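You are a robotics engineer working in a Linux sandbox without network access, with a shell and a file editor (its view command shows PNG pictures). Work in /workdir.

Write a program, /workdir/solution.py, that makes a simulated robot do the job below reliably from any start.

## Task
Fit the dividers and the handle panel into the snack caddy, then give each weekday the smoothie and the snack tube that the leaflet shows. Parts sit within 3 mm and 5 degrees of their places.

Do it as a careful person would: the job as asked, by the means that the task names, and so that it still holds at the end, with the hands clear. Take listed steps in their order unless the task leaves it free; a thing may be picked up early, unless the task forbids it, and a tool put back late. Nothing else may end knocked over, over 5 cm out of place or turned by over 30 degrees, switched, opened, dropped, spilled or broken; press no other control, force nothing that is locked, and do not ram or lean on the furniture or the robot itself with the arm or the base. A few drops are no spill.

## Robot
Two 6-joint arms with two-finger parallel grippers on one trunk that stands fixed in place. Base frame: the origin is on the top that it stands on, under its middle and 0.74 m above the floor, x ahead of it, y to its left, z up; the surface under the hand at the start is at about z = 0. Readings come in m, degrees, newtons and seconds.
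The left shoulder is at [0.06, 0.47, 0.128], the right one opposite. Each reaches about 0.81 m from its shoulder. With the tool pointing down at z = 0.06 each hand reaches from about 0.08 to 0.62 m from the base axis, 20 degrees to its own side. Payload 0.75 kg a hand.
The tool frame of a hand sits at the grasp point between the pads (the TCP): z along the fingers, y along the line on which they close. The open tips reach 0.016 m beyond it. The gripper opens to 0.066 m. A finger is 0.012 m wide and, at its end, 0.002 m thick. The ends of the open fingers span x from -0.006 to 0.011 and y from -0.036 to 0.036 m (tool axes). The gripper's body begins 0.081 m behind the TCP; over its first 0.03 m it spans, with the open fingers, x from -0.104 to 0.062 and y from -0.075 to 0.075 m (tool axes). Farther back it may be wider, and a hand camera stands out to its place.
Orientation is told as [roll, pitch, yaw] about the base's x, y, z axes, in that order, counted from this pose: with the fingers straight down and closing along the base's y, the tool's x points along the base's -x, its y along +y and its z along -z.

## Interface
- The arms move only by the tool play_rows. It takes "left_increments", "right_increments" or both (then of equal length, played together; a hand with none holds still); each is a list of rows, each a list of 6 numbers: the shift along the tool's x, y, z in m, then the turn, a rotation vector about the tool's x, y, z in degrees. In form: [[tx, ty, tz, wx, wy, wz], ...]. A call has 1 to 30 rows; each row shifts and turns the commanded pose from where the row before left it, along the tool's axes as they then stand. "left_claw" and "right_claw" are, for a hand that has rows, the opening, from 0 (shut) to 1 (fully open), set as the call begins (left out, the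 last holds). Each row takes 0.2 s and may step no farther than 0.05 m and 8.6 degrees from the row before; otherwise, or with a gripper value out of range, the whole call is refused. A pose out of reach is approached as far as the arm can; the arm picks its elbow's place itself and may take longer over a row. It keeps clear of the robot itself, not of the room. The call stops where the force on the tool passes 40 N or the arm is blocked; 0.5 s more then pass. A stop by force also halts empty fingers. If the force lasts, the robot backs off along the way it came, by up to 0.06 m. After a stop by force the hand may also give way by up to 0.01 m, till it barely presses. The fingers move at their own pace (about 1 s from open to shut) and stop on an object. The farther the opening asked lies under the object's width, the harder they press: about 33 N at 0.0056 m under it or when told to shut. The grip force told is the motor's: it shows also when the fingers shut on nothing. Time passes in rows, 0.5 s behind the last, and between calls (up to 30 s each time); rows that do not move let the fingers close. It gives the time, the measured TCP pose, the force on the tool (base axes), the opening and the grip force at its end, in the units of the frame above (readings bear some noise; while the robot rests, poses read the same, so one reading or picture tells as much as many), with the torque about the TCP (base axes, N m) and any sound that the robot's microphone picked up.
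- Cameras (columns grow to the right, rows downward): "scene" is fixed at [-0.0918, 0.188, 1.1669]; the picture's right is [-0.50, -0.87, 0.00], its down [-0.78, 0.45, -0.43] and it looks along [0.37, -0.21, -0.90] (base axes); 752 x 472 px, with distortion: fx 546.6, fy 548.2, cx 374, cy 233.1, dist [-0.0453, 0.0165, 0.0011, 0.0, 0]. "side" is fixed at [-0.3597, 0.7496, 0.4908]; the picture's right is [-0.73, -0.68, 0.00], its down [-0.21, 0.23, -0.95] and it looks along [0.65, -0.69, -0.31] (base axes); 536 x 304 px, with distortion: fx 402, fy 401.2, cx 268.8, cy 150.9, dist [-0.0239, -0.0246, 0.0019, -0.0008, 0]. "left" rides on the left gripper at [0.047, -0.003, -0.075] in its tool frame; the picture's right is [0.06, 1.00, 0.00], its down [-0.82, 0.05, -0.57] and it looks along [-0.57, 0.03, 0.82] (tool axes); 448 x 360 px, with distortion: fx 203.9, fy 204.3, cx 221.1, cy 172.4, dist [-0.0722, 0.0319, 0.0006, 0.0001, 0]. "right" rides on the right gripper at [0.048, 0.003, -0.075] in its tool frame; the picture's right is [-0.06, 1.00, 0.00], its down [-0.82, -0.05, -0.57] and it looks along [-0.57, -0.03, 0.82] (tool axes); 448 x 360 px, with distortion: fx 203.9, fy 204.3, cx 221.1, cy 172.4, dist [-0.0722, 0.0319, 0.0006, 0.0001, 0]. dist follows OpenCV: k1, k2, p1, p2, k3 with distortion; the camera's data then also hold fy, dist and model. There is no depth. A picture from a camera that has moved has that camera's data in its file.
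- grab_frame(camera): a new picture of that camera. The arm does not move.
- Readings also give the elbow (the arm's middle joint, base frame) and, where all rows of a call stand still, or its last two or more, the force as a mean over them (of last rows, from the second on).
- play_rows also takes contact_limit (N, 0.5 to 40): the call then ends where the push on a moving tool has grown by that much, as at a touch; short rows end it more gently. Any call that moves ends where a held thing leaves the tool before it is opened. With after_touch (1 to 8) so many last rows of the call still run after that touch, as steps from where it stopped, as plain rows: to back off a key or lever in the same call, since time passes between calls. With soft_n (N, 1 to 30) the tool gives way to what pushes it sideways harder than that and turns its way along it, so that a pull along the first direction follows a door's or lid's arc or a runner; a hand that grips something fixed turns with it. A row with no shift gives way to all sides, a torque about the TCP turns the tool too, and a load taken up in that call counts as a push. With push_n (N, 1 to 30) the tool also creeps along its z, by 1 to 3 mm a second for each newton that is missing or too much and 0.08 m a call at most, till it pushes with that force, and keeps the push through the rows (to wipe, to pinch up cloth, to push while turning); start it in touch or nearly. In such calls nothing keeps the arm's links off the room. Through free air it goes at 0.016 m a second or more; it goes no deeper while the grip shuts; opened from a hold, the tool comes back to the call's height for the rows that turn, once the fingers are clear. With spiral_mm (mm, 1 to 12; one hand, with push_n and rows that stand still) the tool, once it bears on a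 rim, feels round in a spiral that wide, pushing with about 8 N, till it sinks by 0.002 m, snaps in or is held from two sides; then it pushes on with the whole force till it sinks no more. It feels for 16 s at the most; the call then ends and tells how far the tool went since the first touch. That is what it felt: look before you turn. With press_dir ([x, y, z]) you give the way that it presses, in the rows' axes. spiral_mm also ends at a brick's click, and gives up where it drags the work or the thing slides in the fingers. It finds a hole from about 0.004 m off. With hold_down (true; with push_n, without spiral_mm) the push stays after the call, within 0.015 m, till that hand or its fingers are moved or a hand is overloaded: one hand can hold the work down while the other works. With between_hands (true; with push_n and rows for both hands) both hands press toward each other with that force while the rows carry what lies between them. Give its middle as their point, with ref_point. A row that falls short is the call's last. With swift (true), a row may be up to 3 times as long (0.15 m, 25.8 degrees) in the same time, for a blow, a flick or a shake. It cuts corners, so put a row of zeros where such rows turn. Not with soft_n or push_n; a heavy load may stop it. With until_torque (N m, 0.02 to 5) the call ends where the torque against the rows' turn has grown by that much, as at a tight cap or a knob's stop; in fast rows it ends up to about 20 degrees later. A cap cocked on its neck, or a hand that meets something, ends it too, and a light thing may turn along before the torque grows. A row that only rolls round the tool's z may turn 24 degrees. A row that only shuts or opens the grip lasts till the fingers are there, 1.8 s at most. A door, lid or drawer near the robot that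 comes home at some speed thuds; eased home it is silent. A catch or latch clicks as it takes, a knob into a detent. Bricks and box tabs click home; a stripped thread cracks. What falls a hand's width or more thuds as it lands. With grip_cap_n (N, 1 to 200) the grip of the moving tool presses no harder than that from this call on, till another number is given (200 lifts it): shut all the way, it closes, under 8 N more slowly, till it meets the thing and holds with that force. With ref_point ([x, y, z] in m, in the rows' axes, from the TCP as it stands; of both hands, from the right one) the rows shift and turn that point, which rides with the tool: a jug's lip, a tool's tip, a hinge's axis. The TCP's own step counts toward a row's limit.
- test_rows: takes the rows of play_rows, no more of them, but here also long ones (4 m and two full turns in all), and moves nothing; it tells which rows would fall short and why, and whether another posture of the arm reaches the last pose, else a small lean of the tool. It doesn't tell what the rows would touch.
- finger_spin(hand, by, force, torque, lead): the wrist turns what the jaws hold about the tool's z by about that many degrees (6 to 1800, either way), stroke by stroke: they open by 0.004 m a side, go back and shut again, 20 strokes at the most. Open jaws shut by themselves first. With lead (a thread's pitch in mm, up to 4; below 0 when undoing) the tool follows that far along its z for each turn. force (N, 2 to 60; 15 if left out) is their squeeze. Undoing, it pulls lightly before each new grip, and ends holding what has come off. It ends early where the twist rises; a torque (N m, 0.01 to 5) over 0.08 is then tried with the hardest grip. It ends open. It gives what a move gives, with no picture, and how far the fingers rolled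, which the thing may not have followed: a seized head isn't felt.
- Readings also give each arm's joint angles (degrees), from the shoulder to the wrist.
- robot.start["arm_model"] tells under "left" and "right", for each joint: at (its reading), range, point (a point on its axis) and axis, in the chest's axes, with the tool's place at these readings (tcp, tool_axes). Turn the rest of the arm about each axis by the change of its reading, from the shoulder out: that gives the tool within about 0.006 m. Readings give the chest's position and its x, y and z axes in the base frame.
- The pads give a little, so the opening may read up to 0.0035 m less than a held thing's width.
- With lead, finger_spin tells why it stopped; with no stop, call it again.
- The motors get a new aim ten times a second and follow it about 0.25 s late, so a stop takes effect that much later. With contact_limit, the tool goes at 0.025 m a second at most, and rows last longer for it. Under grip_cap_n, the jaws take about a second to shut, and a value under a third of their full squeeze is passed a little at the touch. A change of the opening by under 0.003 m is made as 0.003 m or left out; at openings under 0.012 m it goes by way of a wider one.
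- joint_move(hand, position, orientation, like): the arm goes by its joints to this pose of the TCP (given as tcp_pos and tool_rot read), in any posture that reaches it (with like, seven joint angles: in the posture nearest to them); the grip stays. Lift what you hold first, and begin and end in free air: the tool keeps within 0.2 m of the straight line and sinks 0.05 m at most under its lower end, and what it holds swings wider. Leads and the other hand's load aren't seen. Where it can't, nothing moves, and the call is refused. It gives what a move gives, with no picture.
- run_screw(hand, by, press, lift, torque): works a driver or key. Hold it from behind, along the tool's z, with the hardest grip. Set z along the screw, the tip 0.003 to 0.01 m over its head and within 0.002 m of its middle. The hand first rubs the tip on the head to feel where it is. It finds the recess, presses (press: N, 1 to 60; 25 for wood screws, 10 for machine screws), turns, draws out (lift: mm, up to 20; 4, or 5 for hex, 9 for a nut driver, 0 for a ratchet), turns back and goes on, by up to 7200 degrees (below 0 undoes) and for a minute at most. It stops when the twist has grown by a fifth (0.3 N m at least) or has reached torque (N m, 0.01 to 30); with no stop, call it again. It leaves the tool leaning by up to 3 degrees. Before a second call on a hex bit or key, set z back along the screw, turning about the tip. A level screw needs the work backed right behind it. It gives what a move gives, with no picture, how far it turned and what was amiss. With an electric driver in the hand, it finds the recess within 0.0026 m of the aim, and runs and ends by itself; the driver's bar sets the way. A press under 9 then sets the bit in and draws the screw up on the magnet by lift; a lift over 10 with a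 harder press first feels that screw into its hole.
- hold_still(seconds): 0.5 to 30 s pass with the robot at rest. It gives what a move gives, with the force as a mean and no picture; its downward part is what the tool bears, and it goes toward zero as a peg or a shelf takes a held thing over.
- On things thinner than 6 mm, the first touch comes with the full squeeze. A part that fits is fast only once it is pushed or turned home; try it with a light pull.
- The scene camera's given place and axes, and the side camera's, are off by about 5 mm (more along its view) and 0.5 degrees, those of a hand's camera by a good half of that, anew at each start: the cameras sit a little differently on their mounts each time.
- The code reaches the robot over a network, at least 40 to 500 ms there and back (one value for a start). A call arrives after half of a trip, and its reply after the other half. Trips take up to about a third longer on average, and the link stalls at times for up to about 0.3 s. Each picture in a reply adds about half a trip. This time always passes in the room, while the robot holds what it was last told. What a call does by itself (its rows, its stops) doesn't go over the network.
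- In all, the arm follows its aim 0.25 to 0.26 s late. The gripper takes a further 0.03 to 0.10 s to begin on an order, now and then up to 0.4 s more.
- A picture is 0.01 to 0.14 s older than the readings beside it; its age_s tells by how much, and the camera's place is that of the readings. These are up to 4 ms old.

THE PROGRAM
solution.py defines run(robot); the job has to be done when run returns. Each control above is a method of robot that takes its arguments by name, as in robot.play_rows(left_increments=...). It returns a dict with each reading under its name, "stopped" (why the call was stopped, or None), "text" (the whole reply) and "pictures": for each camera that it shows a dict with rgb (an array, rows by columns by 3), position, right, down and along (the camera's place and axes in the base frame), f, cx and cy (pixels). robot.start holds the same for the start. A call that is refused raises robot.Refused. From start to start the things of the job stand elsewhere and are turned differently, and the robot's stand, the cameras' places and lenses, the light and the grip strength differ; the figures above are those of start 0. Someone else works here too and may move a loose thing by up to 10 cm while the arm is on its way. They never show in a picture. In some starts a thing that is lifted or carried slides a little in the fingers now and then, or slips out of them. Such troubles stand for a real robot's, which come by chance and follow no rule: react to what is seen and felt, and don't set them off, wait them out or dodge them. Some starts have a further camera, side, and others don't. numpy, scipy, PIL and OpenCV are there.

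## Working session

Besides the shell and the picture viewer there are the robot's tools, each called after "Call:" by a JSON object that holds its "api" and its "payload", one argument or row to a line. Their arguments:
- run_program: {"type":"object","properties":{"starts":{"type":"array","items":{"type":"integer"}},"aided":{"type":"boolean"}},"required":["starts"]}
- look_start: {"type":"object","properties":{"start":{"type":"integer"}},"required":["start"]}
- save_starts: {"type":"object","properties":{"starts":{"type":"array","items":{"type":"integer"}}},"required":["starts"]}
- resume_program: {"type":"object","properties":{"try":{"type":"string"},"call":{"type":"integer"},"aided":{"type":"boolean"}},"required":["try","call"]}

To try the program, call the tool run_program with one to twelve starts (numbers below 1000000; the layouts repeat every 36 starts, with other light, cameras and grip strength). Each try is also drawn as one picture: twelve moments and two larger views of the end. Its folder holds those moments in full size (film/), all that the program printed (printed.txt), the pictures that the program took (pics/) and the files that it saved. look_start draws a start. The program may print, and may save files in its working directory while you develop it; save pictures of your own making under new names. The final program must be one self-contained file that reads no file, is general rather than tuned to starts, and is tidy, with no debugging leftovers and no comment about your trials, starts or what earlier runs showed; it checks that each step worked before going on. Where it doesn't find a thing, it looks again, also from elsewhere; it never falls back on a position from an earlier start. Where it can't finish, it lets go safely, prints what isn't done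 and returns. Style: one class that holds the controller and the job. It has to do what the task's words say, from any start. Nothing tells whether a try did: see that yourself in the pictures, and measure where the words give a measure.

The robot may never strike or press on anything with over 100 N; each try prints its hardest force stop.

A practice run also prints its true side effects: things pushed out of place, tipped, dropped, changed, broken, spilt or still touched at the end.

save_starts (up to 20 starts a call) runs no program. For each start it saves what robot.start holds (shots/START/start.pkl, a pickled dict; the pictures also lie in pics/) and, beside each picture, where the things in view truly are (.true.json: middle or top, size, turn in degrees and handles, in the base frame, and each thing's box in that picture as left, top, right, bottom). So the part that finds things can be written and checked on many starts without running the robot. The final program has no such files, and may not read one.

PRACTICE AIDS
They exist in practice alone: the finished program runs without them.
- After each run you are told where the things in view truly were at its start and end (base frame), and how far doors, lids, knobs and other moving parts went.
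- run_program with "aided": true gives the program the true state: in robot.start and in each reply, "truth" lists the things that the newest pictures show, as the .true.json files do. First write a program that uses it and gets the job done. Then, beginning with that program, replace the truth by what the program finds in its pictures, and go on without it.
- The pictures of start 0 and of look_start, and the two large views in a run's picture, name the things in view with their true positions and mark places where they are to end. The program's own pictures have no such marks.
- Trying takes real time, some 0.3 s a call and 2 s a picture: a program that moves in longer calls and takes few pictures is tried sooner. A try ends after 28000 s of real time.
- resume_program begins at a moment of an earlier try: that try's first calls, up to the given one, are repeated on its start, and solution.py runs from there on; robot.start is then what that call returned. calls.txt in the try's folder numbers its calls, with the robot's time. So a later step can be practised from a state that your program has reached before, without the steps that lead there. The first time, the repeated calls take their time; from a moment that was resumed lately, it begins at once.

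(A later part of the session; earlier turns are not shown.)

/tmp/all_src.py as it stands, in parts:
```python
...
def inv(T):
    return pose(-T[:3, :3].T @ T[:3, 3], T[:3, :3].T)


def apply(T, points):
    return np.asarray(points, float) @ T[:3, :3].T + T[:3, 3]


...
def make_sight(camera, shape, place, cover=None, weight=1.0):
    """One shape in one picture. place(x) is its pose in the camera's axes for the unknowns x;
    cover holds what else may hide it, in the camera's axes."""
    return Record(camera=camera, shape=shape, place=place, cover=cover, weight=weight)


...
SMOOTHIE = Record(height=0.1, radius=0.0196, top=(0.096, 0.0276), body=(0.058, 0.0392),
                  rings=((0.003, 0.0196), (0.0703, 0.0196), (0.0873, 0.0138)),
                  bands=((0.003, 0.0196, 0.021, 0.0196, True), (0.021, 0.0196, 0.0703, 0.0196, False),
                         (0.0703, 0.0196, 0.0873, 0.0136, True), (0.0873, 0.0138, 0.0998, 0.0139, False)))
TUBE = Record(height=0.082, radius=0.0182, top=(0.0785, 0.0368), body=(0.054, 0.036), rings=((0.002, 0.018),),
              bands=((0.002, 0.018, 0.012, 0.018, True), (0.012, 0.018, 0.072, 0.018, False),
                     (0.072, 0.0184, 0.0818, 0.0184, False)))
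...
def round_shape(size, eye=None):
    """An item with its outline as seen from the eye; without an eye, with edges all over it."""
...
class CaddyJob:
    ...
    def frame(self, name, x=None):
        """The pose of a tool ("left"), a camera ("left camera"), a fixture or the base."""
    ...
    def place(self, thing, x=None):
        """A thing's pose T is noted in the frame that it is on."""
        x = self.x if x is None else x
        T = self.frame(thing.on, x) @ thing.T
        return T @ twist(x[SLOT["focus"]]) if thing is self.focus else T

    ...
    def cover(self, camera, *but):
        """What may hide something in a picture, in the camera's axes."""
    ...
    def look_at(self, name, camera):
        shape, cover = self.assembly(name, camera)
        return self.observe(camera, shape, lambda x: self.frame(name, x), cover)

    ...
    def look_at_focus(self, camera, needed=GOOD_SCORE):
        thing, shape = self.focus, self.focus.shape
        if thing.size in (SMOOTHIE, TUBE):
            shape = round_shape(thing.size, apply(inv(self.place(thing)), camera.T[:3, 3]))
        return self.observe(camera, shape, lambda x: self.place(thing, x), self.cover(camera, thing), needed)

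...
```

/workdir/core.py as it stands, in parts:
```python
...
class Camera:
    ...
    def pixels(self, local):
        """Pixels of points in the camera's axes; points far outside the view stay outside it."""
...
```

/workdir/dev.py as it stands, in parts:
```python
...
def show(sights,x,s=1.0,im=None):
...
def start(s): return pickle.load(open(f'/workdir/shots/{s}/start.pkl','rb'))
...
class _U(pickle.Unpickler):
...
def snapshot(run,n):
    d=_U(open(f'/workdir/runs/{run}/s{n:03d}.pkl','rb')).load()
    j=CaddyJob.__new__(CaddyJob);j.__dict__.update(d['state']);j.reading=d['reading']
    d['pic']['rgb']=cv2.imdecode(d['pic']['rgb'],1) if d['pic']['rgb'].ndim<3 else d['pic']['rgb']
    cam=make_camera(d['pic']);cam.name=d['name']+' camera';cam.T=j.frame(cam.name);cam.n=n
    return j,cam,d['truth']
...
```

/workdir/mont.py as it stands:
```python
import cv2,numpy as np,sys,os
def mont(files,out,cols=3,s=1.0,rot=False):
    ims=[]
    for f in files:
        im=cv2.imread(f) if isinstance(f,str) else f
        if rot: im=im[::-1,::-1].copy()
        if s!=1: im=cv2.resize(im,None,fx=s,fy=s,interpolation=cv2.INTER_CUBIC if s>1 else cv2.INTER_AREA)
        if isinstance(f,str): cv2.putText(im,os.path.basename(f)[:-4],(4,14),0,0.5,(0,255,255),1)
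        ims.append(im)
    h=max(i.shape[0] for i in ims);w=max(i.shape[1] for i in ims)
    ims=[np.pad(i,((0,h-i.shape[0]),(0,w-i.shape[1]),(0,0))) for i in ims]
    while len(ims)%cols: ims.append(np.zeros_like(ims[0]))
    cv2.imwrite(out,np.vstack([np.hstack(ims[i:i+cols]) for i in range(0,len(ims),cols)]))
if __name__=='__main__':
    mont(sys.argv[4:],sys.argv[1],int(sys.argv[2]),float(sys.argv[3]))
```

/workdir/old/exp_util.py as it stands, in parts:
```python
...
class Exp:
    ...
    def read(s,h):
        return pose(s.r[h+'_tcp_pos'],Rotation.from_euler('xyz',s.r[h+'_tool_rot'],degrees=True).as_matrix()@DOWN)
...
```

```bash
cd /workdir && cat src/10_vision.py
```

```text
# ---------------------------------------------------------------- cameras

CELL = 0.0025


def make_camera(picture):
    """A picture with its lens and its pose T (x right, y down, z along the view).
    Its channels are brightness, red against green and green against blue, all logarithmic."""
    u, _, vt = np.linalg.svd(np.array([picture["right"], picture["down"], picture["along"]]).T)
    rgb = np.ascontiguousarray(picture["rgb"])
    log = np.log(rgb.astype(np.float32) + 14)
    tint = np.dstack([log[..., 0] - log[..., 1], log[..., 1] - log[..., 2]])
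    return Record(rgb=rgb, size=np.array(rgb.shape[1::-1]), T=pose(picture["position"], u @ vt), maps={},
                  K=np.array([[picture["f"], 0, picture["cx"]], [0, picture.get("fy", picture["f"]), picture["cy"]],
                              [0, 0, 1.0]]), dist=np.array(picture.get("dist", np.zeros(5)), float),
                  channels=np.dstack([cv2.GaussianBlur(log.mean(2), (0, 0), 0.5),
                                      1.2 * cv2.GaussianBlur(tint, (0, 0), 0.9)]))


def to_pixels(camera, local):
    """Pixels of points in the camera's axes; points far outside the view stay outside it."""
    z = np.maximum(local[..., 2], 1e-4)
    x, y = local[..., 0] / z, local[..., 1] / z
    r2 = np.minimum(x * x + y * y, 3.0)
    k1, k2, p1, p2, k3 = camera.dist
    gain = 1 + r2 * (k1 + r2 * (k2 + r2 * k3))
    xc, yc = np.clip(x, -2, 2), np.clip(y, -2, 2)
    u = x * gain + 2 * p1 * xc * yc + p2 * (r2 + 2 * xc * xc)
    v = y * gain + p1 * (r2 + 2 * yc * yc) + 2 * p2 * xc * yc
    return np.stack([camera.K[0, 0] * u + camera.K[0, 2], camera.K[1, 1] * v + camera.K[1, 2]], -1)


def project(camera, points):
    return to_pixels(camera, apply(inv(camera.T), points))


def in_picture(camera, pixels, border=3):
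    return (pixels > border).all(-1) & (pixels < camera.size - 1 - border).all(-1)


def on_level(camera, pixels, z):
    """Where the rays through the pixels meet the height z."""
    flat = cv2.undistortPoints(np.asarray(pixels, float).reshape(-1, 1, 2), camera.K, camera.dist)[:, 0]
    rays = np.c_[flat, np.ones(len(flat))] @ camera.T[:3, :3].T
    return camera.T[:3, 3] + rays * ((z - camera.T[2, 3]) / rays[:, 2:])


def top_view(camera, level, cover=None):
    """A grid of places at the height level, the picture's channels there, and which of them it shows."""
    grid = np.dstack([*np.meshgrid(np.arange(-0.25, 0.85, CELL), np.arange(-0.8, 0.8, CELL), indexing="ij")])
    grid = np.dstack([grid, np.full(grid.shape[:2], level)])
    local = apply(inv(camera.T), grid)
    pixels = to_pixels(camera, local)
    shown = in_picture(camera, pixels) & (local[..., 2] > 0.02)
    if cover:
        coarse = local[2::4, 2::4]
        covered = hidden(cover, np.zeros(3), coarse.reshape(-1, 3)).reshape(coarse.shape[:2])
        shown &= cv2.resize(covered.astype(np.uint8), shown.shape[::-1]) == 0
    return grid, pick(camera.channels, pixels), shown


def pick(image, pixels):
    """The image's values at a grid of pixels."""
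    return cv2.remap(image, pixels.astype(np.float32), None, cv2.INTER_LINEAR, borderMode=cv2.BORDER_REPLICATE)


# ---------------------------------------------------------------- shapes
# A shape has edges to look for (ends, the way to the darker side if known, weight)
# and convex solids (sets of planes) that hide what lies behind them.

def new_shape():
    return Record(edges=np.zeros((0, 10)), solids=[], points=None)


def add_edge(shape, a, b, darker=(0, 0, 0), weight=1.0):
    shape.edges = np.vstack([shape.edges, np.r_[a, b, darker, weight]])


def add_solid(shape, corners, margin=-0.0002):
    planes = np.unique(np.round(ConvexHull(corners).equations, 7), axis=0)
    planes[:, 3] -= margin
    shape.solids.append(planes)


def add_block(shape, xs, ys, zs, margin=-0.0002):
    add_solid(shape, [(x, y, z) for x in xs for y in ys for z in zs], margin)


def add_shape(shape, other, T, edges=True):
    if edges:
        e = other.edges
        moved = np.c_[apply(T, e[:, :3]), apply(T, e[:, 3:6]), e[:, 6:9] @ T[:3, :3].T, e[:, 9]]
        shape.edges = np.vstack([shape.edges, moved])
    back = inv(T)
    shape.solids += [planes @ back for planes in other.solids]
    return shape


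def ring(radius, z, count=16):
    angles = np.linspace(0, 2 * np.pi, count, endpoint=False)
    return np.c_[radius * np.cos(angles), radius * np.sin(angles), np.full(count, z)]


def edge_points(shape):
    if shape.points is None:
        points = np.vstack([np.linspace(e[:3], e[3:6], int(np.linalg.norm(e[3:6] - e[:3]) / 0.006) + 2) for e in shape.edges])
        shape.points = points[np.unique(np.round(points / 0.002), axis=0, return_index=True)[1]]
    return shape.points


def hidden(shape, eye, points):
    """Which points have one of the shape's solids between them and the eye."""
    result = np.zeros(len(points), bool)
    for planes in shape.solids:
        slope = planes[:, :3] @ (points - eye).T
        slope[slope == 0] = 1e-12
        t = -(planes[:, :3] @ eye + planes[:, 3])[:, None] / slope
        result |= np.where(slope < 0, t, 0).max(0) < np.minimum(np.where(slope > 0, t, 1).min(0), 1)
    return result


# ---------------------------------------------------------------- edge fitting

DIRECTIONS = 8
FAIR_STEP = 0.035


def colour_steps(camera, pixels, normals, polarity, reach):
    """Offsets along the normals of the five strongest colour steps, and their strengths from 0 to 1."""
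    if not len(pixels):
        return np.zeros((0, 5)), np.zeros((0, 5))
    s = np.arange(-reach - 1.5, reach + 1.6, 0.5)
    along = normals[:, ::-1] * [1, -1]
    profile = sum(pick(camera.channels, (pixels + shift * along)[:, None] + s[:, None] * normals[:, None])
                  for shift in (-1.5, -0.5, 0.5, 1.5)) / 4
    slope = (profile[:, 4:] + profile[:, 3:-1] - profile[:, 1:-3] - profile[:, :-4]) / 3
    size = np.linalg.norm(slope, axis=2)
    left, mid, right = size[:, :-2], size[:, 1:-1], size[:, 2:]
    offsets = s[3:-3] + 0.25 * (right - left) / np.maximum(2 * mid - left - right, 1e-6)
    strength = mid ** 2 / (mid ** 2 + FAIR_STEP ** 2) * ((mid >= left) & (mid > right))
    strength *= np.where(slope[:, 1:-1, 0] * polarity[:, None] > 0.3 * mid, 0.1, 1.0)
    best = np.argsort(-strength, axis=1)[:, :5]
    return np.take_along_axis(offsets, best, 1), np.take_along_axis(strength, best, 1)


def edge_field(channels):
    """Strength and direction of the colour steps in an image."""
    gx, gy = (cv2.Sobel(channels, -1, *order, scale=1 / 8) for order in ((1, 0), (0, 1)))
    xx, xy, yy = (cv2.GaussianBlur((a * b).sum(2), (0, 0), 0.8) for a, b in ((gx, gx), (gx, gy), (gy, gy)))
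    power = np.hypot(2 * xy, xx - yy)
    return power / (power + 1.5 * FAIR_STEP ** 2), 0.5 * np.arctan2(2 * xy, xx - yy)


def edge_nearness(field, angle, blur):
    """How much more edge with its normal at that angle lies near each pixel than round about."""
    aligned = np.cos(field[1] - np.float32(angle))
    for _ in range(4):
        aligned *= aligned
    aligned *= field[0]
    return cv2.GaussianBlur(aligned, (0, 0), blur) - 0.5 * cv2.GaussianBlur(aligned, (0, 0), 3 * blur)


def nearness_maps(camera, blur):
    if blur not in camera.maps:
        field = camera.maps.get("field") or camera.maps.setdefault("field", edge_field(camera.channels))
        camera.maps[blur] = np.array([np.pad(edge_nearness(field, k * np.pi / DIRECTIONS, blur)[1:-1, 1:-1], 1)
                                      for k in range(DIRECTIONS)])
    return camera.maps[blur]


def make_sight(camera, shape, place, cover=None, weight=1.0):
    """One shape in one picture. place(x) is its pose in the camera's axes for the unknowns x;
    cover holds what else may hide it, in the camera's axes."""
    return Record(camera=camera, shape=shape, place=place, cover=cover, weight=weight)


def sample_edges(sight, x, spacing=4.0):
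    """Spreads points over the edges that the camera sees."""
    camera, T, edges = sight.camera, sight.place(x), sight.shape.edges
    ends = np.clip(to_pixels(camera, apply(T, edges[:, :6].reshape(-1, 2, 3))), -600, 1200)
    counts = np.clip(np.linalg.norm(ends[:, 0] - ends[:, 1], axis=1) / spacing + 0.6, 0, 120).astype(int)
    index = np.repeat(np.arange(len(edges)), counts)
    share = (np.arange(len(index)) - np.repeat(np.cumsum(counts) - counts, counts) + 0.5) / counts[index]
    e = edges[index]
    points = e[:, :3] + share[:, None] * (e[:, 3:6] - e[:, :3])
    local = apply(T, points)
    pixels = to_pixels(camera, local)
    keep = (local[:, 2] > 0.02) & in_picture(camera, pixels)
    if sight.cover:
        keep[keep] = ~hidden(sight.cover, np.zeros(3), local[keep])
    keep[keep] = ~hidden(sight.shape, inv(T)[:3, 3], points[keep])
    sight.points, sight.pixels, e = points[keep], pixels[keep], e[keep]
    along = to_pixels(camera, apply(T, sight.points + 1e-3 * (e[:, 3:6] - e[:, :3]))) - sight.pixels
    sight.normals = along[:, ::-1] * [-1, 1] / np.maximum(np.linalg.norm(along, axis=1), 1e-9)[:, None]
    darker = to_pixels(camera, apply(T, sight.points + 1e-4 * e[:, 6:9])) - sight.pixels
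    sight.polarity = np.sign((darker * sight.normals).sum(1)) * e[:, 6:9].any(1)
    sight.weights = e[:, 9] * sight.weight


def point_shifts(sights, x):
    return np.vstack([to_pixels(s.camera, apply(s.place(x), s.points)) - s.pixels for s in sights])


def refine(sights, spread, x=None, stages=((3.0, 2.0, 1.4), (1.4, 1.0, 0.8, 0.8))):
    """Moves the unknowns x, which scatter by spread round zero, till the shapes lie on the pictures' edges.
    Gives x, its covariance, the matched share of the edges (score) and their amount (support)."""
    spread = np.array(spread, float)
    x = np.zeros(len(spread)) if x is None else x
    for widths in stages:
        for s in sights:
            sample_edges(s, x)
        steps = [colour_steps(s.camera, s.pixels, s.normals, s.polarity, np.ceil(2.5 * widths[0])) for s in sights]
        offsets, strengths = (np.vstack(column) for column in zip(*steps))
        normals, weights = np.vstack([s.normals for s in sights]), np.concatenate([s.weights for s in sights])
        slopes = np.einsum("nak,na->nk", jacobian(lambda v: point_shifts(sights, v), x, spread), normals)
        for width in widths:
            across = (point_shifts(sights, x) * normals).sum(1)
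            z, step = x / spread, np.zeros(len(x))
            for _ in range(4):
                miss = offsets - (across + slopes @ step)[:, None]
                like = strengths * np.exp(-0.5 * (miss / width) ** 2)
                match = like.max(1)
                like *= (weights / (like.sum(1) + 0.25))[:, None] / width ** 2
                info = (slopes.T * like.sum(1)) @ slopes + np.eye(len(x))
                step += np.linalg.solve(info, slopes.T @ (like * miss).sum(1) - z - step)
            x = x + step * spread
    support = float(match @ weights)
    score = support / max(weights.sum(), 1e-9)
    return Record(x=x, cov=np.linalg.inv(info) * np.outer(spread, spread), score=score, support=support,
                  merit=support * score - 0.5 * ((x / spread) ** 2).sum())


def guesses(sights, spread, count):
    """The most promising, mutually different values of the unknowns within about two spreads."""
    rng, size = np.random.default_rng(0), len(spread)
    parts = []
    for s in sights:
        sample_edges(s, np.zeros(size), spacing=7.0)
        angles = np.arctan2(s.normals[:, 1], s.normals[:, 0])
        slopes = jacobian(lambda v: point_shifts([s], v), np.zeros(size), spread).astype(np.float32)
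        parts.append((s, np.round(angles / np.pi * DIRECTIONS).astype(int) % DIRECTIONS, slopes))
    stacked = np.vstack([slopes.reshape(-1, size) for _, _, slopes in parts])
    if not len(stacked):
        return [np.zeros(size)]
    metric = 2 * stacked.T @ stacked / len(stacked)

    def value(z, blur):
        total = -0.075 * (z ** 2).sum(1)
        for s, directions, slopes in parts:
            u, v = (np.clip(s.pixels[:, k].astype(np.float32) + 0.5 + z @ slopes[:, k].T, 0, s.camera.size[k] - 1)
                    .astype(np.int32) for k in (0, 1))
            total = total + nearness_maps(s.camera, blur)[directions, v, u] @ s.weights * blur
        return total

    def distinct(z, values, number, apart):
        chosen, order = [], np.argsort(-values)[:1500]
        while len(order) and len(chosen) < number:
            chosen.append(order[0])
            d = z[order] - z[order[0]]
            order = order[((d @ metric) * d).sum(1) > apart ** 2]
        return z[chosen]

    z = rng.normal(size=(int(np.clip(25 * np.trace(metric), 600, 8000)), size)).astype(np.float32)
    z = distinct(z, value(z, 3.0), 20, 5.0)
    for blur, reach in ((3.0, 3.5), (3.0, 2.5), (1.4, 2.0), (1.4, 1.5), (1.4, 1.0)):
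        root = np.linalg.cholesky(np.linalg.inv(metric * size / reach ** 2 / 1.5 + 3 * np.eye(size)))
        tries = (z[:, None] + rng.normal(size=(len(z), 50, size)) @ root.T).astype(np.float32)
        tries[:, 0] = z
        values = value(tries.reshape(-1, size), blur).reshape(len(z), -1)
        z = tries[np.arange(len(z)), values.argmax(1)]
    return list(distinct(z, values.max(1), count, 3.0) * spread)


def search(sights, spread, count=3):
    """Like refine, but the shapes may lie far from where they are expected."""
    spread = np.array(spread, float)
    fits = [refine(sights, spread, x, ((2.0, 1.4), (1.2, 0.9))) for x in guesses(sights, spread, count)]
    return refine(sights, spread, max(fits, key=lambda fit: fit.merit).x, ((1.2, 0.9, 0.8),))


def likely_places(camera, shape, level, cover, room, turns=360, count=8):
    """Places (x, y, yaw) at which a picture has a shape's square-set edges of the height level,
    anywhere that room(points) is above zero."""
    grid, channels, shown = top_view(camera, level, cover)
    shown &= room(grid.reshape(-1, 3)).reshape(shown.shape) > 0
    power, angle = edge_field(channels)
    lines = [e for e in shape.edges if max(abs(e[2] - level), abs(e[5] - level)) < 0.002]
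    rim, peaks, places = 76, [], []
    for yaw in np.arange(0, 90, 3.0):
        maps = [edge_nearness((power * shown, angle), np.radians(90 * k - yaw), 1.4) for k in (0, 1)]
        for quarter in range(turns // 90):
            R, total = rot("z", yaw + 90 * quarter), np.zeros(np.subtract(shown.shape, 2 * rim), np.float32)
            for e in lines:
                run = e[3:6] - e[:3]
                steps, nearness = int(np.linalg.norm(run) / 0.012), maps[(quarter + (abs(run[1]) > abs(run[0]))) % 2]
                for k in range(steps):
                    i, j = np.round((R @ (e[:3] + run * (k + 0.5) / steps))[:2] / CELL).astype(int) + rim
                    total += nearness[i:i + total.shape[0], j:j + total.shape[1]]
            for _ in range(2):
                i, j = np.unravel_index(total.argmax(), total.shape)
                peaks.append((total[i, j], *grid[i + rim, j + rim, :2], yaw + 90 * quarter))
                cv2.circle(total, (int(j), int(i)), 8, -1.0, -1)
    for _, x, y, yaw in sorted(peaks, reverse=True):
        if all(np.hypot(x - a, y - b) > 0.012 or abs(wrap(yaw - c, turns)) > 8 for a, b, c in places):
            places.append((x, y, yaw))
    return places[:count]


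def fit_place(camera, shape, place, spread, cover):
    """Fits a shape that stands on the table near the place (x, y, yaw)."""
    sight = make_sight(camera, shape, lambda v: inv(camera.T) @ flat_pose(*v[:3] + place, v[3]), cover)
    fit = search([sight], (*spread, 0.006), 2)
    fit.place = fit.x[:3] + place
    return fit
```

```bash
cd /workdir && grep -n -E "TROUBLE|ADRIFT|STEP" runs/015_start7/log.txt | cut -c1-220; echo; head -c 1500 runs/015_start7/calls.txt
```

```text
1:    0 STEP get_ready cpu 0
18:    7 STEP read_leaflet cpu 4
25:   19 STEP find_front cpu 5
31:   29 STEP assemble cpu 6
138:  178     go right 28 [ 330. -154.  219.] miss [ 1.8 -3.1 -0.3] [0.5 0.3 0.5] F [-5.1, -2.4, -2.5] ADRIFT o65.9
139:  191     go right 44 [ 330. -154.  219.] miss [-0.1 -2.2 -2.1] [  0.2   0.4 103.8] F [-1.0, -1.0, -0.8] ADRIFT o65.9
140:  191 TROUBLE RuntimeError('the right arm does not get to its goal')
144:  211     go right 46 [ 300. -470.  300.] miss [ 52.6 148.6 -44.4] [ 17.8  27.3 166.5] F [2.6, 0.6, -0.4] ADRIFT o65.9
145:  221     go right 23 [ 300. -470.  300.] miss [ 4.1  2.2 -2.2] [-2.7  0.5  7.8] F [3.9, 0.7, 2.0] ADRIFT o65.9
153:  230 STEP assemble cpu 13
220:  326 STEP return_caddy cpu 16
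221:  326 STEP fill cpu 16
424:  594     go right 36 [ 122. -329.  145.] miss [-1.7 -1.3  0.1] [ 0.5  0.1 -0. ] F [2.0, 3.2, 1.0] ADRIFT o53.8
425:  597     go right 7 [ 136. -277.  197.] miss [-1.  -0.3 -4.4] [ 0.3 -0.3 -0.2] F [-1.3, -2.6, -3.0] ADRIFT o53.8
426:  604     go right 52 [ 122. -329.  145.] miss [213.4 138.3 194.6] [ 43.  137.7  68. ] F [-3.8, -2.2, -0.4] ADRIFT o53.8
427:  604 TROUBLE RuntimeError('the right arm does not get to its goal')
430:  622     go right 43 [ 300. -470.  300.] miss [-3.4  6.4 -2.1] [-3.2 -0.3 -4.3] F [0.2, 0.1, -1.9] ADRIFT o62.0
431:  637     go right 44 [ 300. -470.  300.] miss [-4.8  0.9 -5.9] [  0.7   2.5 176. ] F [-0.1, 0.4, -0.8] ADRIFT o62.0
434:  650     go right 23 [ 300. -470.  300.] miss [-2.5 -2.7 -3.1] [-2.5  0.  -4.2] F [-2.6, -0.8, -2.8] ADRIFT o65.9
435:  657     go right 21 [ 300. -470.  300.] miss [ 36.6 148.   96.3] [ 15.  -98.6 -53.5] F [0.9, 1.2, 2.0] ADRIFT o65.9

1 0.2 s grab_frame
2 1.4 s joint_move
3 3.4 s play_rows
4 4.4 s joint_move
5 6.9 s play_rows
6 7.2 s grab_frame
7 7.8 s grab_frame
8 8.4 s grab_frame
9 9.8 s grab_frame
10 11.1 s grab_frame
11 12.2 s grab_frame
12 12.6 s grab_frame
13 13.1 s grab_frame
14 16.9 s play_rows
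15 17.1 s grab_frame
16 18.9 s play_rows
17 19.2 s grab_frame
18 23.4 s play_rows
19 23.6 s grab_frame
20 28.8 s play_rows
21 29.1 s grab_frame
22 33.7 s play_rows
23 34.0 s grab_frame
24 40.1 s play_rows
25 40.4 s grab_frame
26 42.0 s play_rows
27 43.2 s play_rows
28 43.4 s grab_frame
29 45.0 s play_rows
30 46.4 s play_rows
31 48.1 s play_rows
32 54.9 s play_rows
33 58.0 s play_rows
34 58.2 s grab_frame
35 58.5 s grab_frame
36 60.0 s play_rows
37 61.2 s play_rows
38 62.3 s play_rows
39 62.5 s grab_frame
40 62.9 s grab_frame
41 64.5 s play_rows
42 68.7 s play_rows
43 68.9 s grab_frame
44 72.4 s play_rows
45 72.7 s grab_frame
46 74.1 s play_rows
47 75.8 s play_rows
48 77.5 s play_rows
49 77.8 s grab_frame
50 84.7 s play_rows
51 87.0 s play_rows
52 87.3 s grab_frame
53 88.8 s play_rows
54 89.1 s grab_frame
55 90.9 s play_rows
56 92.2 s play_rows
57 94.0 s play_rows
58 100.7 s play_rows
59 104.3 s play_rows
60 104.5 s grab_frame
61 104.8 s grab_frame
62 106.3 s play_rows
63 107.4 s play_rows
64 108.7 s play_rows
65 109.0 s grab_frame
66 109.4 s grab_frame
67 110.9 s play_rows
68 112.0 s play_rows
69 113.2 s play_rows
70 117.3 s play_rows
71 117.5 s grab_frame
72 120.9 s play_rows
73 121.1 s grab_frame
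74 123.3 
```

```bash
cd /workdir && sed -n '132,147p;418,436p' runs/015_start7/log.txt | sed -E 's/ +/ /g' | cut -c1-170; ls runs/015_start7 | grep -v '^s[0-9]' ; cat > t30.py <<'E'
from dev import *
import sys
run=sys.argv[1]
for f in sorted(glob.glob(f'runs/{run}/s*.pkl')):
    d=_U(open(f,'rb')).load();r=d['reading']
    if float(sys.argv[2])<=r['time_s']<=float(sys.argv[3]):
        print(f[-8:-4],r['time_s'],d['name'],r['right_joint angles'],d['state']['arms']['right'].q.round(1))
print(d['state']['arms']['right'].chain)
E
python3 t30.py 015_start7 150 230;python3 t30.py 015_start7 570 700
```

```text
 168 go left 11 [282. -38. 44.] miss [ 0.7 -2. 2.6] [0.1 0.2 0.4] F [-0.1, -0.8, 1.5] o3.1
 168 obs 40 right e138 0.74/190 [ 0.7 -0.7 0. ] [-0. -0. 0.]
 168 obs 40 right e36 0.75/26 [-1.6 -0.2 0.5] [-0. -0.5 -0.1]
 168 heights [0.9 1.3] off [-0.9 0.2] [-0.1 -0.2 -0.5]
 169 grip left [0.02] -> 0.0199 0.0
 171 go left 4 [282. -40. 95.] miss [ 1.6 -1.7 5.9] [-0.3 -0.1 0.5] F [-1.2, 0.5, -3.1] o19.9
 178 go right 28 [ 330. -154. 219.] miss [ 1.8 -3.1 -0.3] [0.5 0.3 0.5] F [-5.1, -2.4, -2.5] ADRIFT o65.9
 191 go right 44 [ 330. -154. 219.] miss [-0.1 -2.2 -2.1] [ 0.2 0.4 103.8] F [-1.0, -1.0, -0.8] ADRIFT o65.9
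 191 TROUBLE RuntimeError('the right arm does not get to its goal')
 192 grip left [0.03] -> 0.0281 0.0
 193 grip right [0.07] -> 0.0659 0.0
 200 go left 28 [300. 470. 300.] miss [ 4. -0.5 2.4] [-0.1 -0.5 -0.1] F [3.8, 0.1, 2.6] o28.1
 211 go right 46 [ 300. -470. 300.] miss [ 52.6 148.6 -44.4] [ 17.8 27.3 166.5] F [2.6, 0.6, -0.4] ADRIFT o65.9
 221 go right 23 [ 300. -470. 300.] miss [ 4.1 2.2 -2.2] [-2.7 0.5 7.8] F [3.9, 0.7, 2.0] ADRIFT o65.9
 223 grip left [0.04] -> 0.0359 0.0
 224 grip right [0.07] -> 0.0659 0.0
 578 foot [ 1.4 -4. 34.3] tilt 2.2
 580 go right 4 [341. -98. 96.] miss [-0. -3.5 -0.3] [-0.2 0.3 0.1] F [1.2, 1.3, 2.1] o35.9
 582 go right 3 [341. -98. 88.] miss [-0.2 -2.1 0.6] [-0.2 0.2 0. ] F [0.8, -0.2, 3.0] o35.9
 583 grip right [ 0.04 14. ] -> 0.0421 0.0
 585 go right 5 [339. -99. 137.] miss [ 0.3 -0.8 0.4] [ 0.1 0.1 -0.1] F [0.3, 0.2, -4.1] o42.1
 585 MOVE raisin tube right 20 gaps [10.6 8.7] cell
 594 go right 36 [ 122. -329. 145.] miss [-1.7 -1.3 0.1] [ 0.5 0.1 -0. ] F [2.0, 3.2, 1.0] ADRIFT o53.8
 597 go right 7 [ 136. -277. 197.] miss [-1. -0.3 -4.4] [ 0.3 -0.3 -0.2] F [-1.3, -2.6, -3.0] ADRIFT o53.8
 604 go right 52 [ 122. -329. 145.] miss [213.4 138.3 194.6] [ 43. 137.7 68. ] F [-3.8, -2.2, -0.4] ADRIFT o53.8
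 604 TROUBLE RuntimeError('the right arm does not get to its goal')
 606 grip left [0.03] -> 0.0281 0.1
 607 grip right [0.06] -> 0.062 0.1
 622 go right 43 [ 300. -470. 300.] miss [-3.4 6.4 -2.1] [-3.2 -0.3 -4.3] F [0.2, 0.1, -1.9] ADRIFT o62.0
 637 go right 44 [ 300. -470. 300.] miss [-4.8 0.9 -5.9] [ 0.7 2.5 176. ] F [-0.1, 0.4, -0.8] ADRIFT o62.0
 638 grip left [0.04] -> 0.0363 0.0
 639 grip right [0.07] -> 0.0659 0.1
 650 go right 23 [ 300. -470. 300.] miss [-2.5 -2.7 -3.1] [-2.5 0. -4.2] F [-2.6, -0.8, -2.8] ADRIFT o65.9
 657 go right 21 [ 300. -470. 300.] miss [ 36.6 148. 96.3] [ 15. -98.6 -53.5] F [0.9, 1.2, 2.0] ADRIFT o65.9
 658 grip left [0.04] -> 0.0441 0.1
at_assemble.pkl
at_fill.pkl
at_find_front.pkl
at_get_ready.pkl
at_read_leaflet.pkl
at_return_caddy.pkl
calls.txt
film
film.png
log.txt
pics
printed.txt
solution.pyTraceback (most recent call last):
  File "/workdir/t30.py", line 5, in <module>
    d=_U(open(f,'rb')).load();r=d['reading']
      ^^
NameError: name '_U' is not defined
Traceback (most recent call last):
  File "/workdir/t30.py", line 5, in <module>
    d=_U(open(f,'rb')).load();r=d['reading']
      ^^
NameError: name '_U' is not defined
```

```bash
cd /workdir && sed -i 's/^from dev import \*/exec(open("dev.py").read())/' t30.py && python3 t30.py 015_start7 150 230;python3 t30.py 015_start7 570 700 | head -12; python3 - <<'E'
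import pickle
s=pickle.load(open('/workdir/shots/7/start.pkl','rb'))
print(s['arm_model']['right']['range'])
E
```

```text
s035 154.5 right [94.8, -7.5, 0.0, 107.5, -35.8, 74.4, 83.1] [ 94.8  -7.5 107.5 -35.9  74.5  83.3]
s036 154.5 left [94.8, -7.5, 0.0, 107.5, -35.8, 74.4, 83.1] [ 94.8  -7.5 107.5 -35.9  74.5  83.3]
s037 157.7 right [94.8, -7.5, 0.0, 107.5, -35.8, 74.4, 83.1] [ 94.8  -7.5 107.5 -35.9  74.5  83.3]
s038 157.7 left [94.8, -7.5, 0.0, 107.5, -35.8, 74.4, 83.1] [ 94.8  -7.5 107.5 -35.9  74.5  83.3]
s039 164.0 right [94.8, -7.5, 0.0, 107.5, -35.8, 74.4, 83.1] [ 94.8  -7.5 107.5 -35.9  74.5  83.3]
s040 167.6 right [94.8, -7.5, 0.0, 107.5, -35.8, 74.4, 83.1] [ 94.8  -7.5 107.5 -35.9  74.5  83.3]
namespace(shoulder=array([ 0.06 , -0.47 ,  0.128]), signs=array([1., 1., 1., 1., 1., 1.]), limits=array([[-175.,  175.],
       [-104.,   70.],
       [   2.,  178.],
       [-175.,  175.],
       [-105.,  126.],
       [-175.,  175.]]), wall=np.float64(-0.6458204664057402), upper=np.float64(0.3058713128098155), fore=np.float64(0.2999678982824662), hand=np.float64(0.1997383037877312), bend=np.float64(11.231763744885281))
s094 570.8 right [48.1, 18.6, 0.0, 79.4, 9.7, 78.9, -54.5] [ 48.1  18.5  79.5   9.8  78.8 -54.5]
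s095 572.5 right [50.1, 19.9, 0.0, 79.2, 6.2, 78.5, -51.8] [ 50.1  19.9  79.3   6.3  78.5 -51.9]
s096 577.6 right [48.9, 18.8, 0.0, 85.2, 8.4, 72.2, -54.4] [ 48.9  18.8  85.3   8.4  72.1 -54.4]
s097 667.9 scene [-1.8, -28.0, 0.0, 103.5, 1.6, 96.6, -0.2] [ -1.8 -28.  103.5   1.7  96.6  -0.2]
s098 667.9 scene [-1.8, -28.0, 0.0, 103.5, 1.6, 96.6, -0.2] [ -1.8 -28.  103.5   1.7  96.6  -0.2]
s099 673.0 right [32.8, -14.3, 0.0, 100.6, 1.5, 89.0, -0.6] [ 32.9 -14.3 100.6   1.4  89.   -0.4]
s100 673.0 scene [32.8, -14.3, 0.0, 100.6, 1.5, 89.0, -0.6] [ 32.9 -14.3 100.6   1.4  89.   -0.4]
s101 677.2 right [67.8, -15.6, 0.0, 101.7, 1.5, 89.2, -0.7] [ 67.8 -15.6 101.7   1.6  89.2  -0.7]
s102 677.2 scene [67.8, -15.6, 0.0, 101.7, 1.5, 89.2, -0.7] [ 67.8 -15.6 101.7   1.6  89.2  -0.7]
s103 682.7 right [-1.6, -14.2, 0.0, 100.1, 1.4, 89.2, -0.1] [ -1.6 -14.2 100.2   1.4  89.1   0. ]
s104 682.7 scene [-1.6, -14.2, 0.0, 100.1, 1.4, 89.2, -0.1] [ -1.6 -14.2 100.2   1.4  89.1   0. ]
s105 688.5 left [-1.8, -27.0, 0.0, 102.5, 1.5, 96.5, -0.7] [ -1.8 -27.1 102.6   1.5  96.5  -0.6]
[[-175.0, 175.0], [-104.0, 70.0], [0.0, 0.0], [2.0, 178.0], [-175.0, 175.0], [-105.0, 126.0], [-175.0, 175.0]]
```

```bash
cd /workdir && grep -n -E "TROUBLE|PICK" runs/015_start22/log.txt | cut -c1-120; awk '/PICK handle/{f=1} f{print; if(++n>42) exit}' runs/015_start22/log.txt | tail -30 | sed -E 's/ +/ /g' | cut -c1-130
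```

```text
34:   41 PICK divider 10
65:   82 PICK divider 10
96:  124 PICK divider 10
128:  170 PICK divider 20
164:  225 PICK handle panel 30
255:  333 TROUBLE RuntimeError('a handle panel does not go down in its grooves')
 258 obs 53 right e114 0.63/167 [-1.3 -0.8 0.6] [-0.2 -0.2 -0.9]
 258 obs 54 left e114 0.79/149 [0.7 1.7 1.1] [ 0.6 -0.1 0.5]
 261 go left 1 [229. -43. 185.] miss [1.2 0.2 0.7] [-0.3 0.2 0.3] F [0.0, -1.2, 2.0] o5.3
 262 go left 1 [229. -43. 185.] miss [ 0.3 -0.1 -1.2] [ 0.1 -0.1 0. ] F [-0.4, 1.2, -0.1] o5.3
 262 obs 55 right e210 0.66/218 [0.2 0.4 0.1] [0. 0. 0.3]
 262 obs 56 left e210 0.68/267 [ 0.7 -0.1 0.2] [-0. -0.2 -0.2]
 262 obs 55 right e114 0.59/153 [-0. -0.7 0.1] [-0.2 -0.2 -0.2]
 262 obs 56 left e114 0.79/151 [0.3 0.5 0.3] [0.1 0.1 0.2]
 268 go left 16 [229. -43. 171.] miss [ 2.8 -0.2 7.5] [-0.4 -0.4 0.1] F [3.5, -0.1, 9.0] o5.3
 268 obs 57 right e210 0.69/210 [0.2 0.5 0.1] [ 0. -0. 0.2]
 268 obs 57 right e114 0.57/145 [-1. -3.7 -1.8] [-0.7 -0. -0.7]
 268 heights [44.7 46.7] off [-1.5 -0.3] [-0.2 -0.4 -0.6]
 271 go left 1 [230. -41. 191.] miss [-0. -1.6 1.9] [-0.2 -0.2 0.2] F [-1.3, 0.8, -3.8] o5.3
 271 obs 58 right e210 0.65/229 [0. 0. 0.] [0. 0. 0.]
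 271 obs 59 left e210 0.67/244 [-0.7 -2.3 -0.4] [-0.3 0.1 -0.5]
 271 obs 58 right e114 0.62/166 [-1.4 -1.3 1. ] [-0.3 0.5 -0.4]
 271 obs 59 left e114 0.66/128 [ 0.1 1.5 -0.4] [ 0.6 -0.7 0.3]
 274 go left 1 [226. -44. 185.] miss [-0. -0. -1.9] [ 0.4 0.3 -0.3] F [-1.5, 3.8, -1.7] o5.3
 274 obs 60 right e210 0.68/226 [0. 0.8 0. ] [0. 0. 0.2]
 274 obs 61 left e210 0.68/246 [ 0.8 -1. 0.5] [-0.1 -0.2 -0.2]
 274 obs 60 right e114 0.59/150 [ 0.3 -1.1 0.8] [-0.3 0.6 -0.2]
 274 obs 61 left e114 0.71/135 [0.3 0.5 0.1] [0.1 0.1 0.2]
 276 go left 1 [228. -43. 183.] miss [-1.5 -1.5 -0.6] [0.2 0.3 0.3] F [5.4, -9.5, 0.1] o5.3
 278 go left 1 [228. -43. 183.] miss [ 0.4 -0.6 0.2] [ 0.1 -0. -0.1] F [3.9, -8.9, 0.8] o5.3
 282 go left 16 [228. -43. 170.] miss [ 0.7 -0. 8.1] [-0.5 -0.6 0.3] F [0.2, 3.3, 5.8] o5.3
 282 obs 62 right e210 0.67/209 [0.5 0.6 0. ] [0. 0. 0.2]
 282 obs 62 right e114 0.58/148 [-2.3 -2.7 -2.3] [-0.4 0.5 -0.9]
 282 heights [45.6 46.1] off [-1.6 -1.1] [ 0.2 -0.1 -1. ]
 284 go left 1 [227. -41. 191.] miss [ 0.1 -0.9 3.7] [-0.1 -0.1 0.4] F [-0.6, 2.0, -4.0] o5.3
 284 obs 63 right e210 0.65/238 [ 0.1 -0. 0. ] [-0. 0. 0.]
```

```bash
cd /workdir && awk '/PICK handle/{f=1} f{print}' runs/015_start22/log.txt | sed -n '43,95p' | grep -E "heights|e114|go left (1[0-9]|[4-9])|TROUB" | sed -E 's/ +/ /g' | cut -c1-130; ls runs/015_start22/film | head -20
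```

```text
 284 obs 63 right e114 0.61/166 [-1.2 -0.9 0.8] [-0.2 0.1 -0.3]
 284 obs 64 left e114 0.75/144 [0.5 0.7 0.4] [0.2 0.3 0.1]
 290 obs 65 right e114 0.62/164 [-0.7 -1.1 -0.1] [-0.3 -0.1 -0.2]
 290 obs 66 left e114 0.73/140 [0.4 0.3 0.2] [0.1 0.2 0.1]
 298 go left 16 [227. -43. 170.] miss [1.6 0.2 7.4] [-0.9 -0.7 0.2] F [0.9, -0.1, 7.6] o5.3
 298 obs 67 right e114 0.58/149 [-2.2 -3. -1.9] [-0.5 0.7 -0.9]
 298 heights [45.6 45.5] off [-1.8 -0.7] [ 0.4 0. -0.6]
 300 obs 68 right e114 0.61/162 [-1.5 -0.8 1.6] [-0.1 0.3 -0.4]
 300 obs 69 left e114 0.77/146 [0.5 0.6 0.1] [0.3 0.1 0.2]
 305 obs 70 right e114 0.57/148 [ 0.5 -1. -0.9] [-0.2 -0.4 -0.1]
 305 obs 71 left e114 0.74/141 [0.2 0.2 0.3] [0.1 0.3 0.1]
 313 go left 16 [227. -43. 171.] miss [-1. 0.6 0.5] [ 0. -0. -0.1] F [0.6, -2.2, -2.1] o5.3
 313 obs 72 right e114 0.58/140 [-0.9 0.1 -1.1] [ 0.2 0.5 -0.4]
 313 heights [40.4 38.3] off [-0.5 -1.2] [ 0.1 0.5 -0.4]
 317 go left 11 [227. -42. 129.] miss [ 1.2 -0.2 1.7] [-0.1 -0.2 0.1] F [0.8, -2.0, 3.9] o5.3
 317 obs 73 right e114 0.55/104 [3. 8. 4.6] [1.3 0.8 1. ]
 317 heights [5.4 3.3] off [3.5 9.4] [1.3 0.5 1.4]
 317 heights [5.4 3.3] off [3.5 9.4] [1.3 0.5 1.4]
 322 go left 16 [229. -39. 125.] miss [ 2.1 -1.2 8. ] [-0.8 -0.9 -0.1] F [3.0, -0.8, 8.4] o5.3
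 322 obs 74 right e114 0.56/103 [-2.3 -0.8 -0.3] [-0.2 1.2 0.1]
 322 heights [4.4 2.7] off [3. 7.6] [0.3 0.4 1.2]
 322 heights [4.4 2.7] off [3. 7.6] [0.3 0.4 1.2]
 327 go left 16 [227. -33. 125.] miss [ 1.5 -0.6 7.3] [-0.8 -0.9 0. ] F [1.4, 1.0, 7.6] o5.3
 327 obs 75 right e114 0.55/95 [ 0.1 0. -1.1] [ 0.3 -1.3 -0.7]
 327 heights [-2.6 6.5] off [4.4 6.2] [ 0.8 -2.1 0.5]
 327 heights [-2.6 6.5] off [4.4 6.2] [ 0.8 -2.1 0.5]
 333 go left 16 [224. -30. 126.] miss [ 2.8 -0.3 5.6] [-0.8 -0.8 -0.1] F [3.6, -0.2, 8.2] o5.3
 333 TROUBLE RuntimeError('a handle panel does not go down in its grooves')
00_0s.png
01_15s.png
02_47s.png
03_109s.png
04_159s.png
05_251s.png
06_346s.png
07_375s.png
08_392s.png
09_410s.png
10_421s.png
11_436s.png
```

```bash
cd /workdir && cat > t31.py <<'E'
exec(open("dev.py").read())
run=sys.argv[1];ims=[]
for n in map(int,sys.argv[2:]):
    j,cam,tr=snapshot(run,n)
    j.look_at('caddy',cam)
    th=j.focus;shape=th.shape
    f=j.look_at_focus(cam)
    if th.size in (SMOOTHIE,TUBE): shape=round_shape(th.size,apply(inv(j.place(th)),cam.T[:3,3]))
    s=make_sight(cam,shape,lambda z: inv(j.frame(cam.name))@j.place(th),j.cover(cam,th))
    im=show([s],np.zeros(6),3.0);p=s.pixels.mean(0)*3 if len(s.pixels) else np.array(im.shape[1::-1])/2
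    x,y=int(np.clip(p[0]-330,0,im.shape[1]-660)),int(np.clip(p[1]-240,0,im.shape[0]-480))
    ims.append(im[y:y+480,x:x+660]);print(n,f and (f.score,f.support))
while len(ims)%2: ims.append(ims[0]*0)
cv2.imwrite('v/a.png',np.vstack([np.hstack(ims[i:i+2]) for i in range(0,len(ims),2)]))
E
python3 t31.py 015_start22 55 57 72 73
```

```text
55 (np.float64(0.5964080644214489), 154.46968868515526)
57 (np.float64(0.5676564864330763), 145.8877170133006)
72 (np.float64(0.5849967906104175), 140.3992297465002)
73 (np.float64(0.5547423445275875), 104.84630311571404)
```

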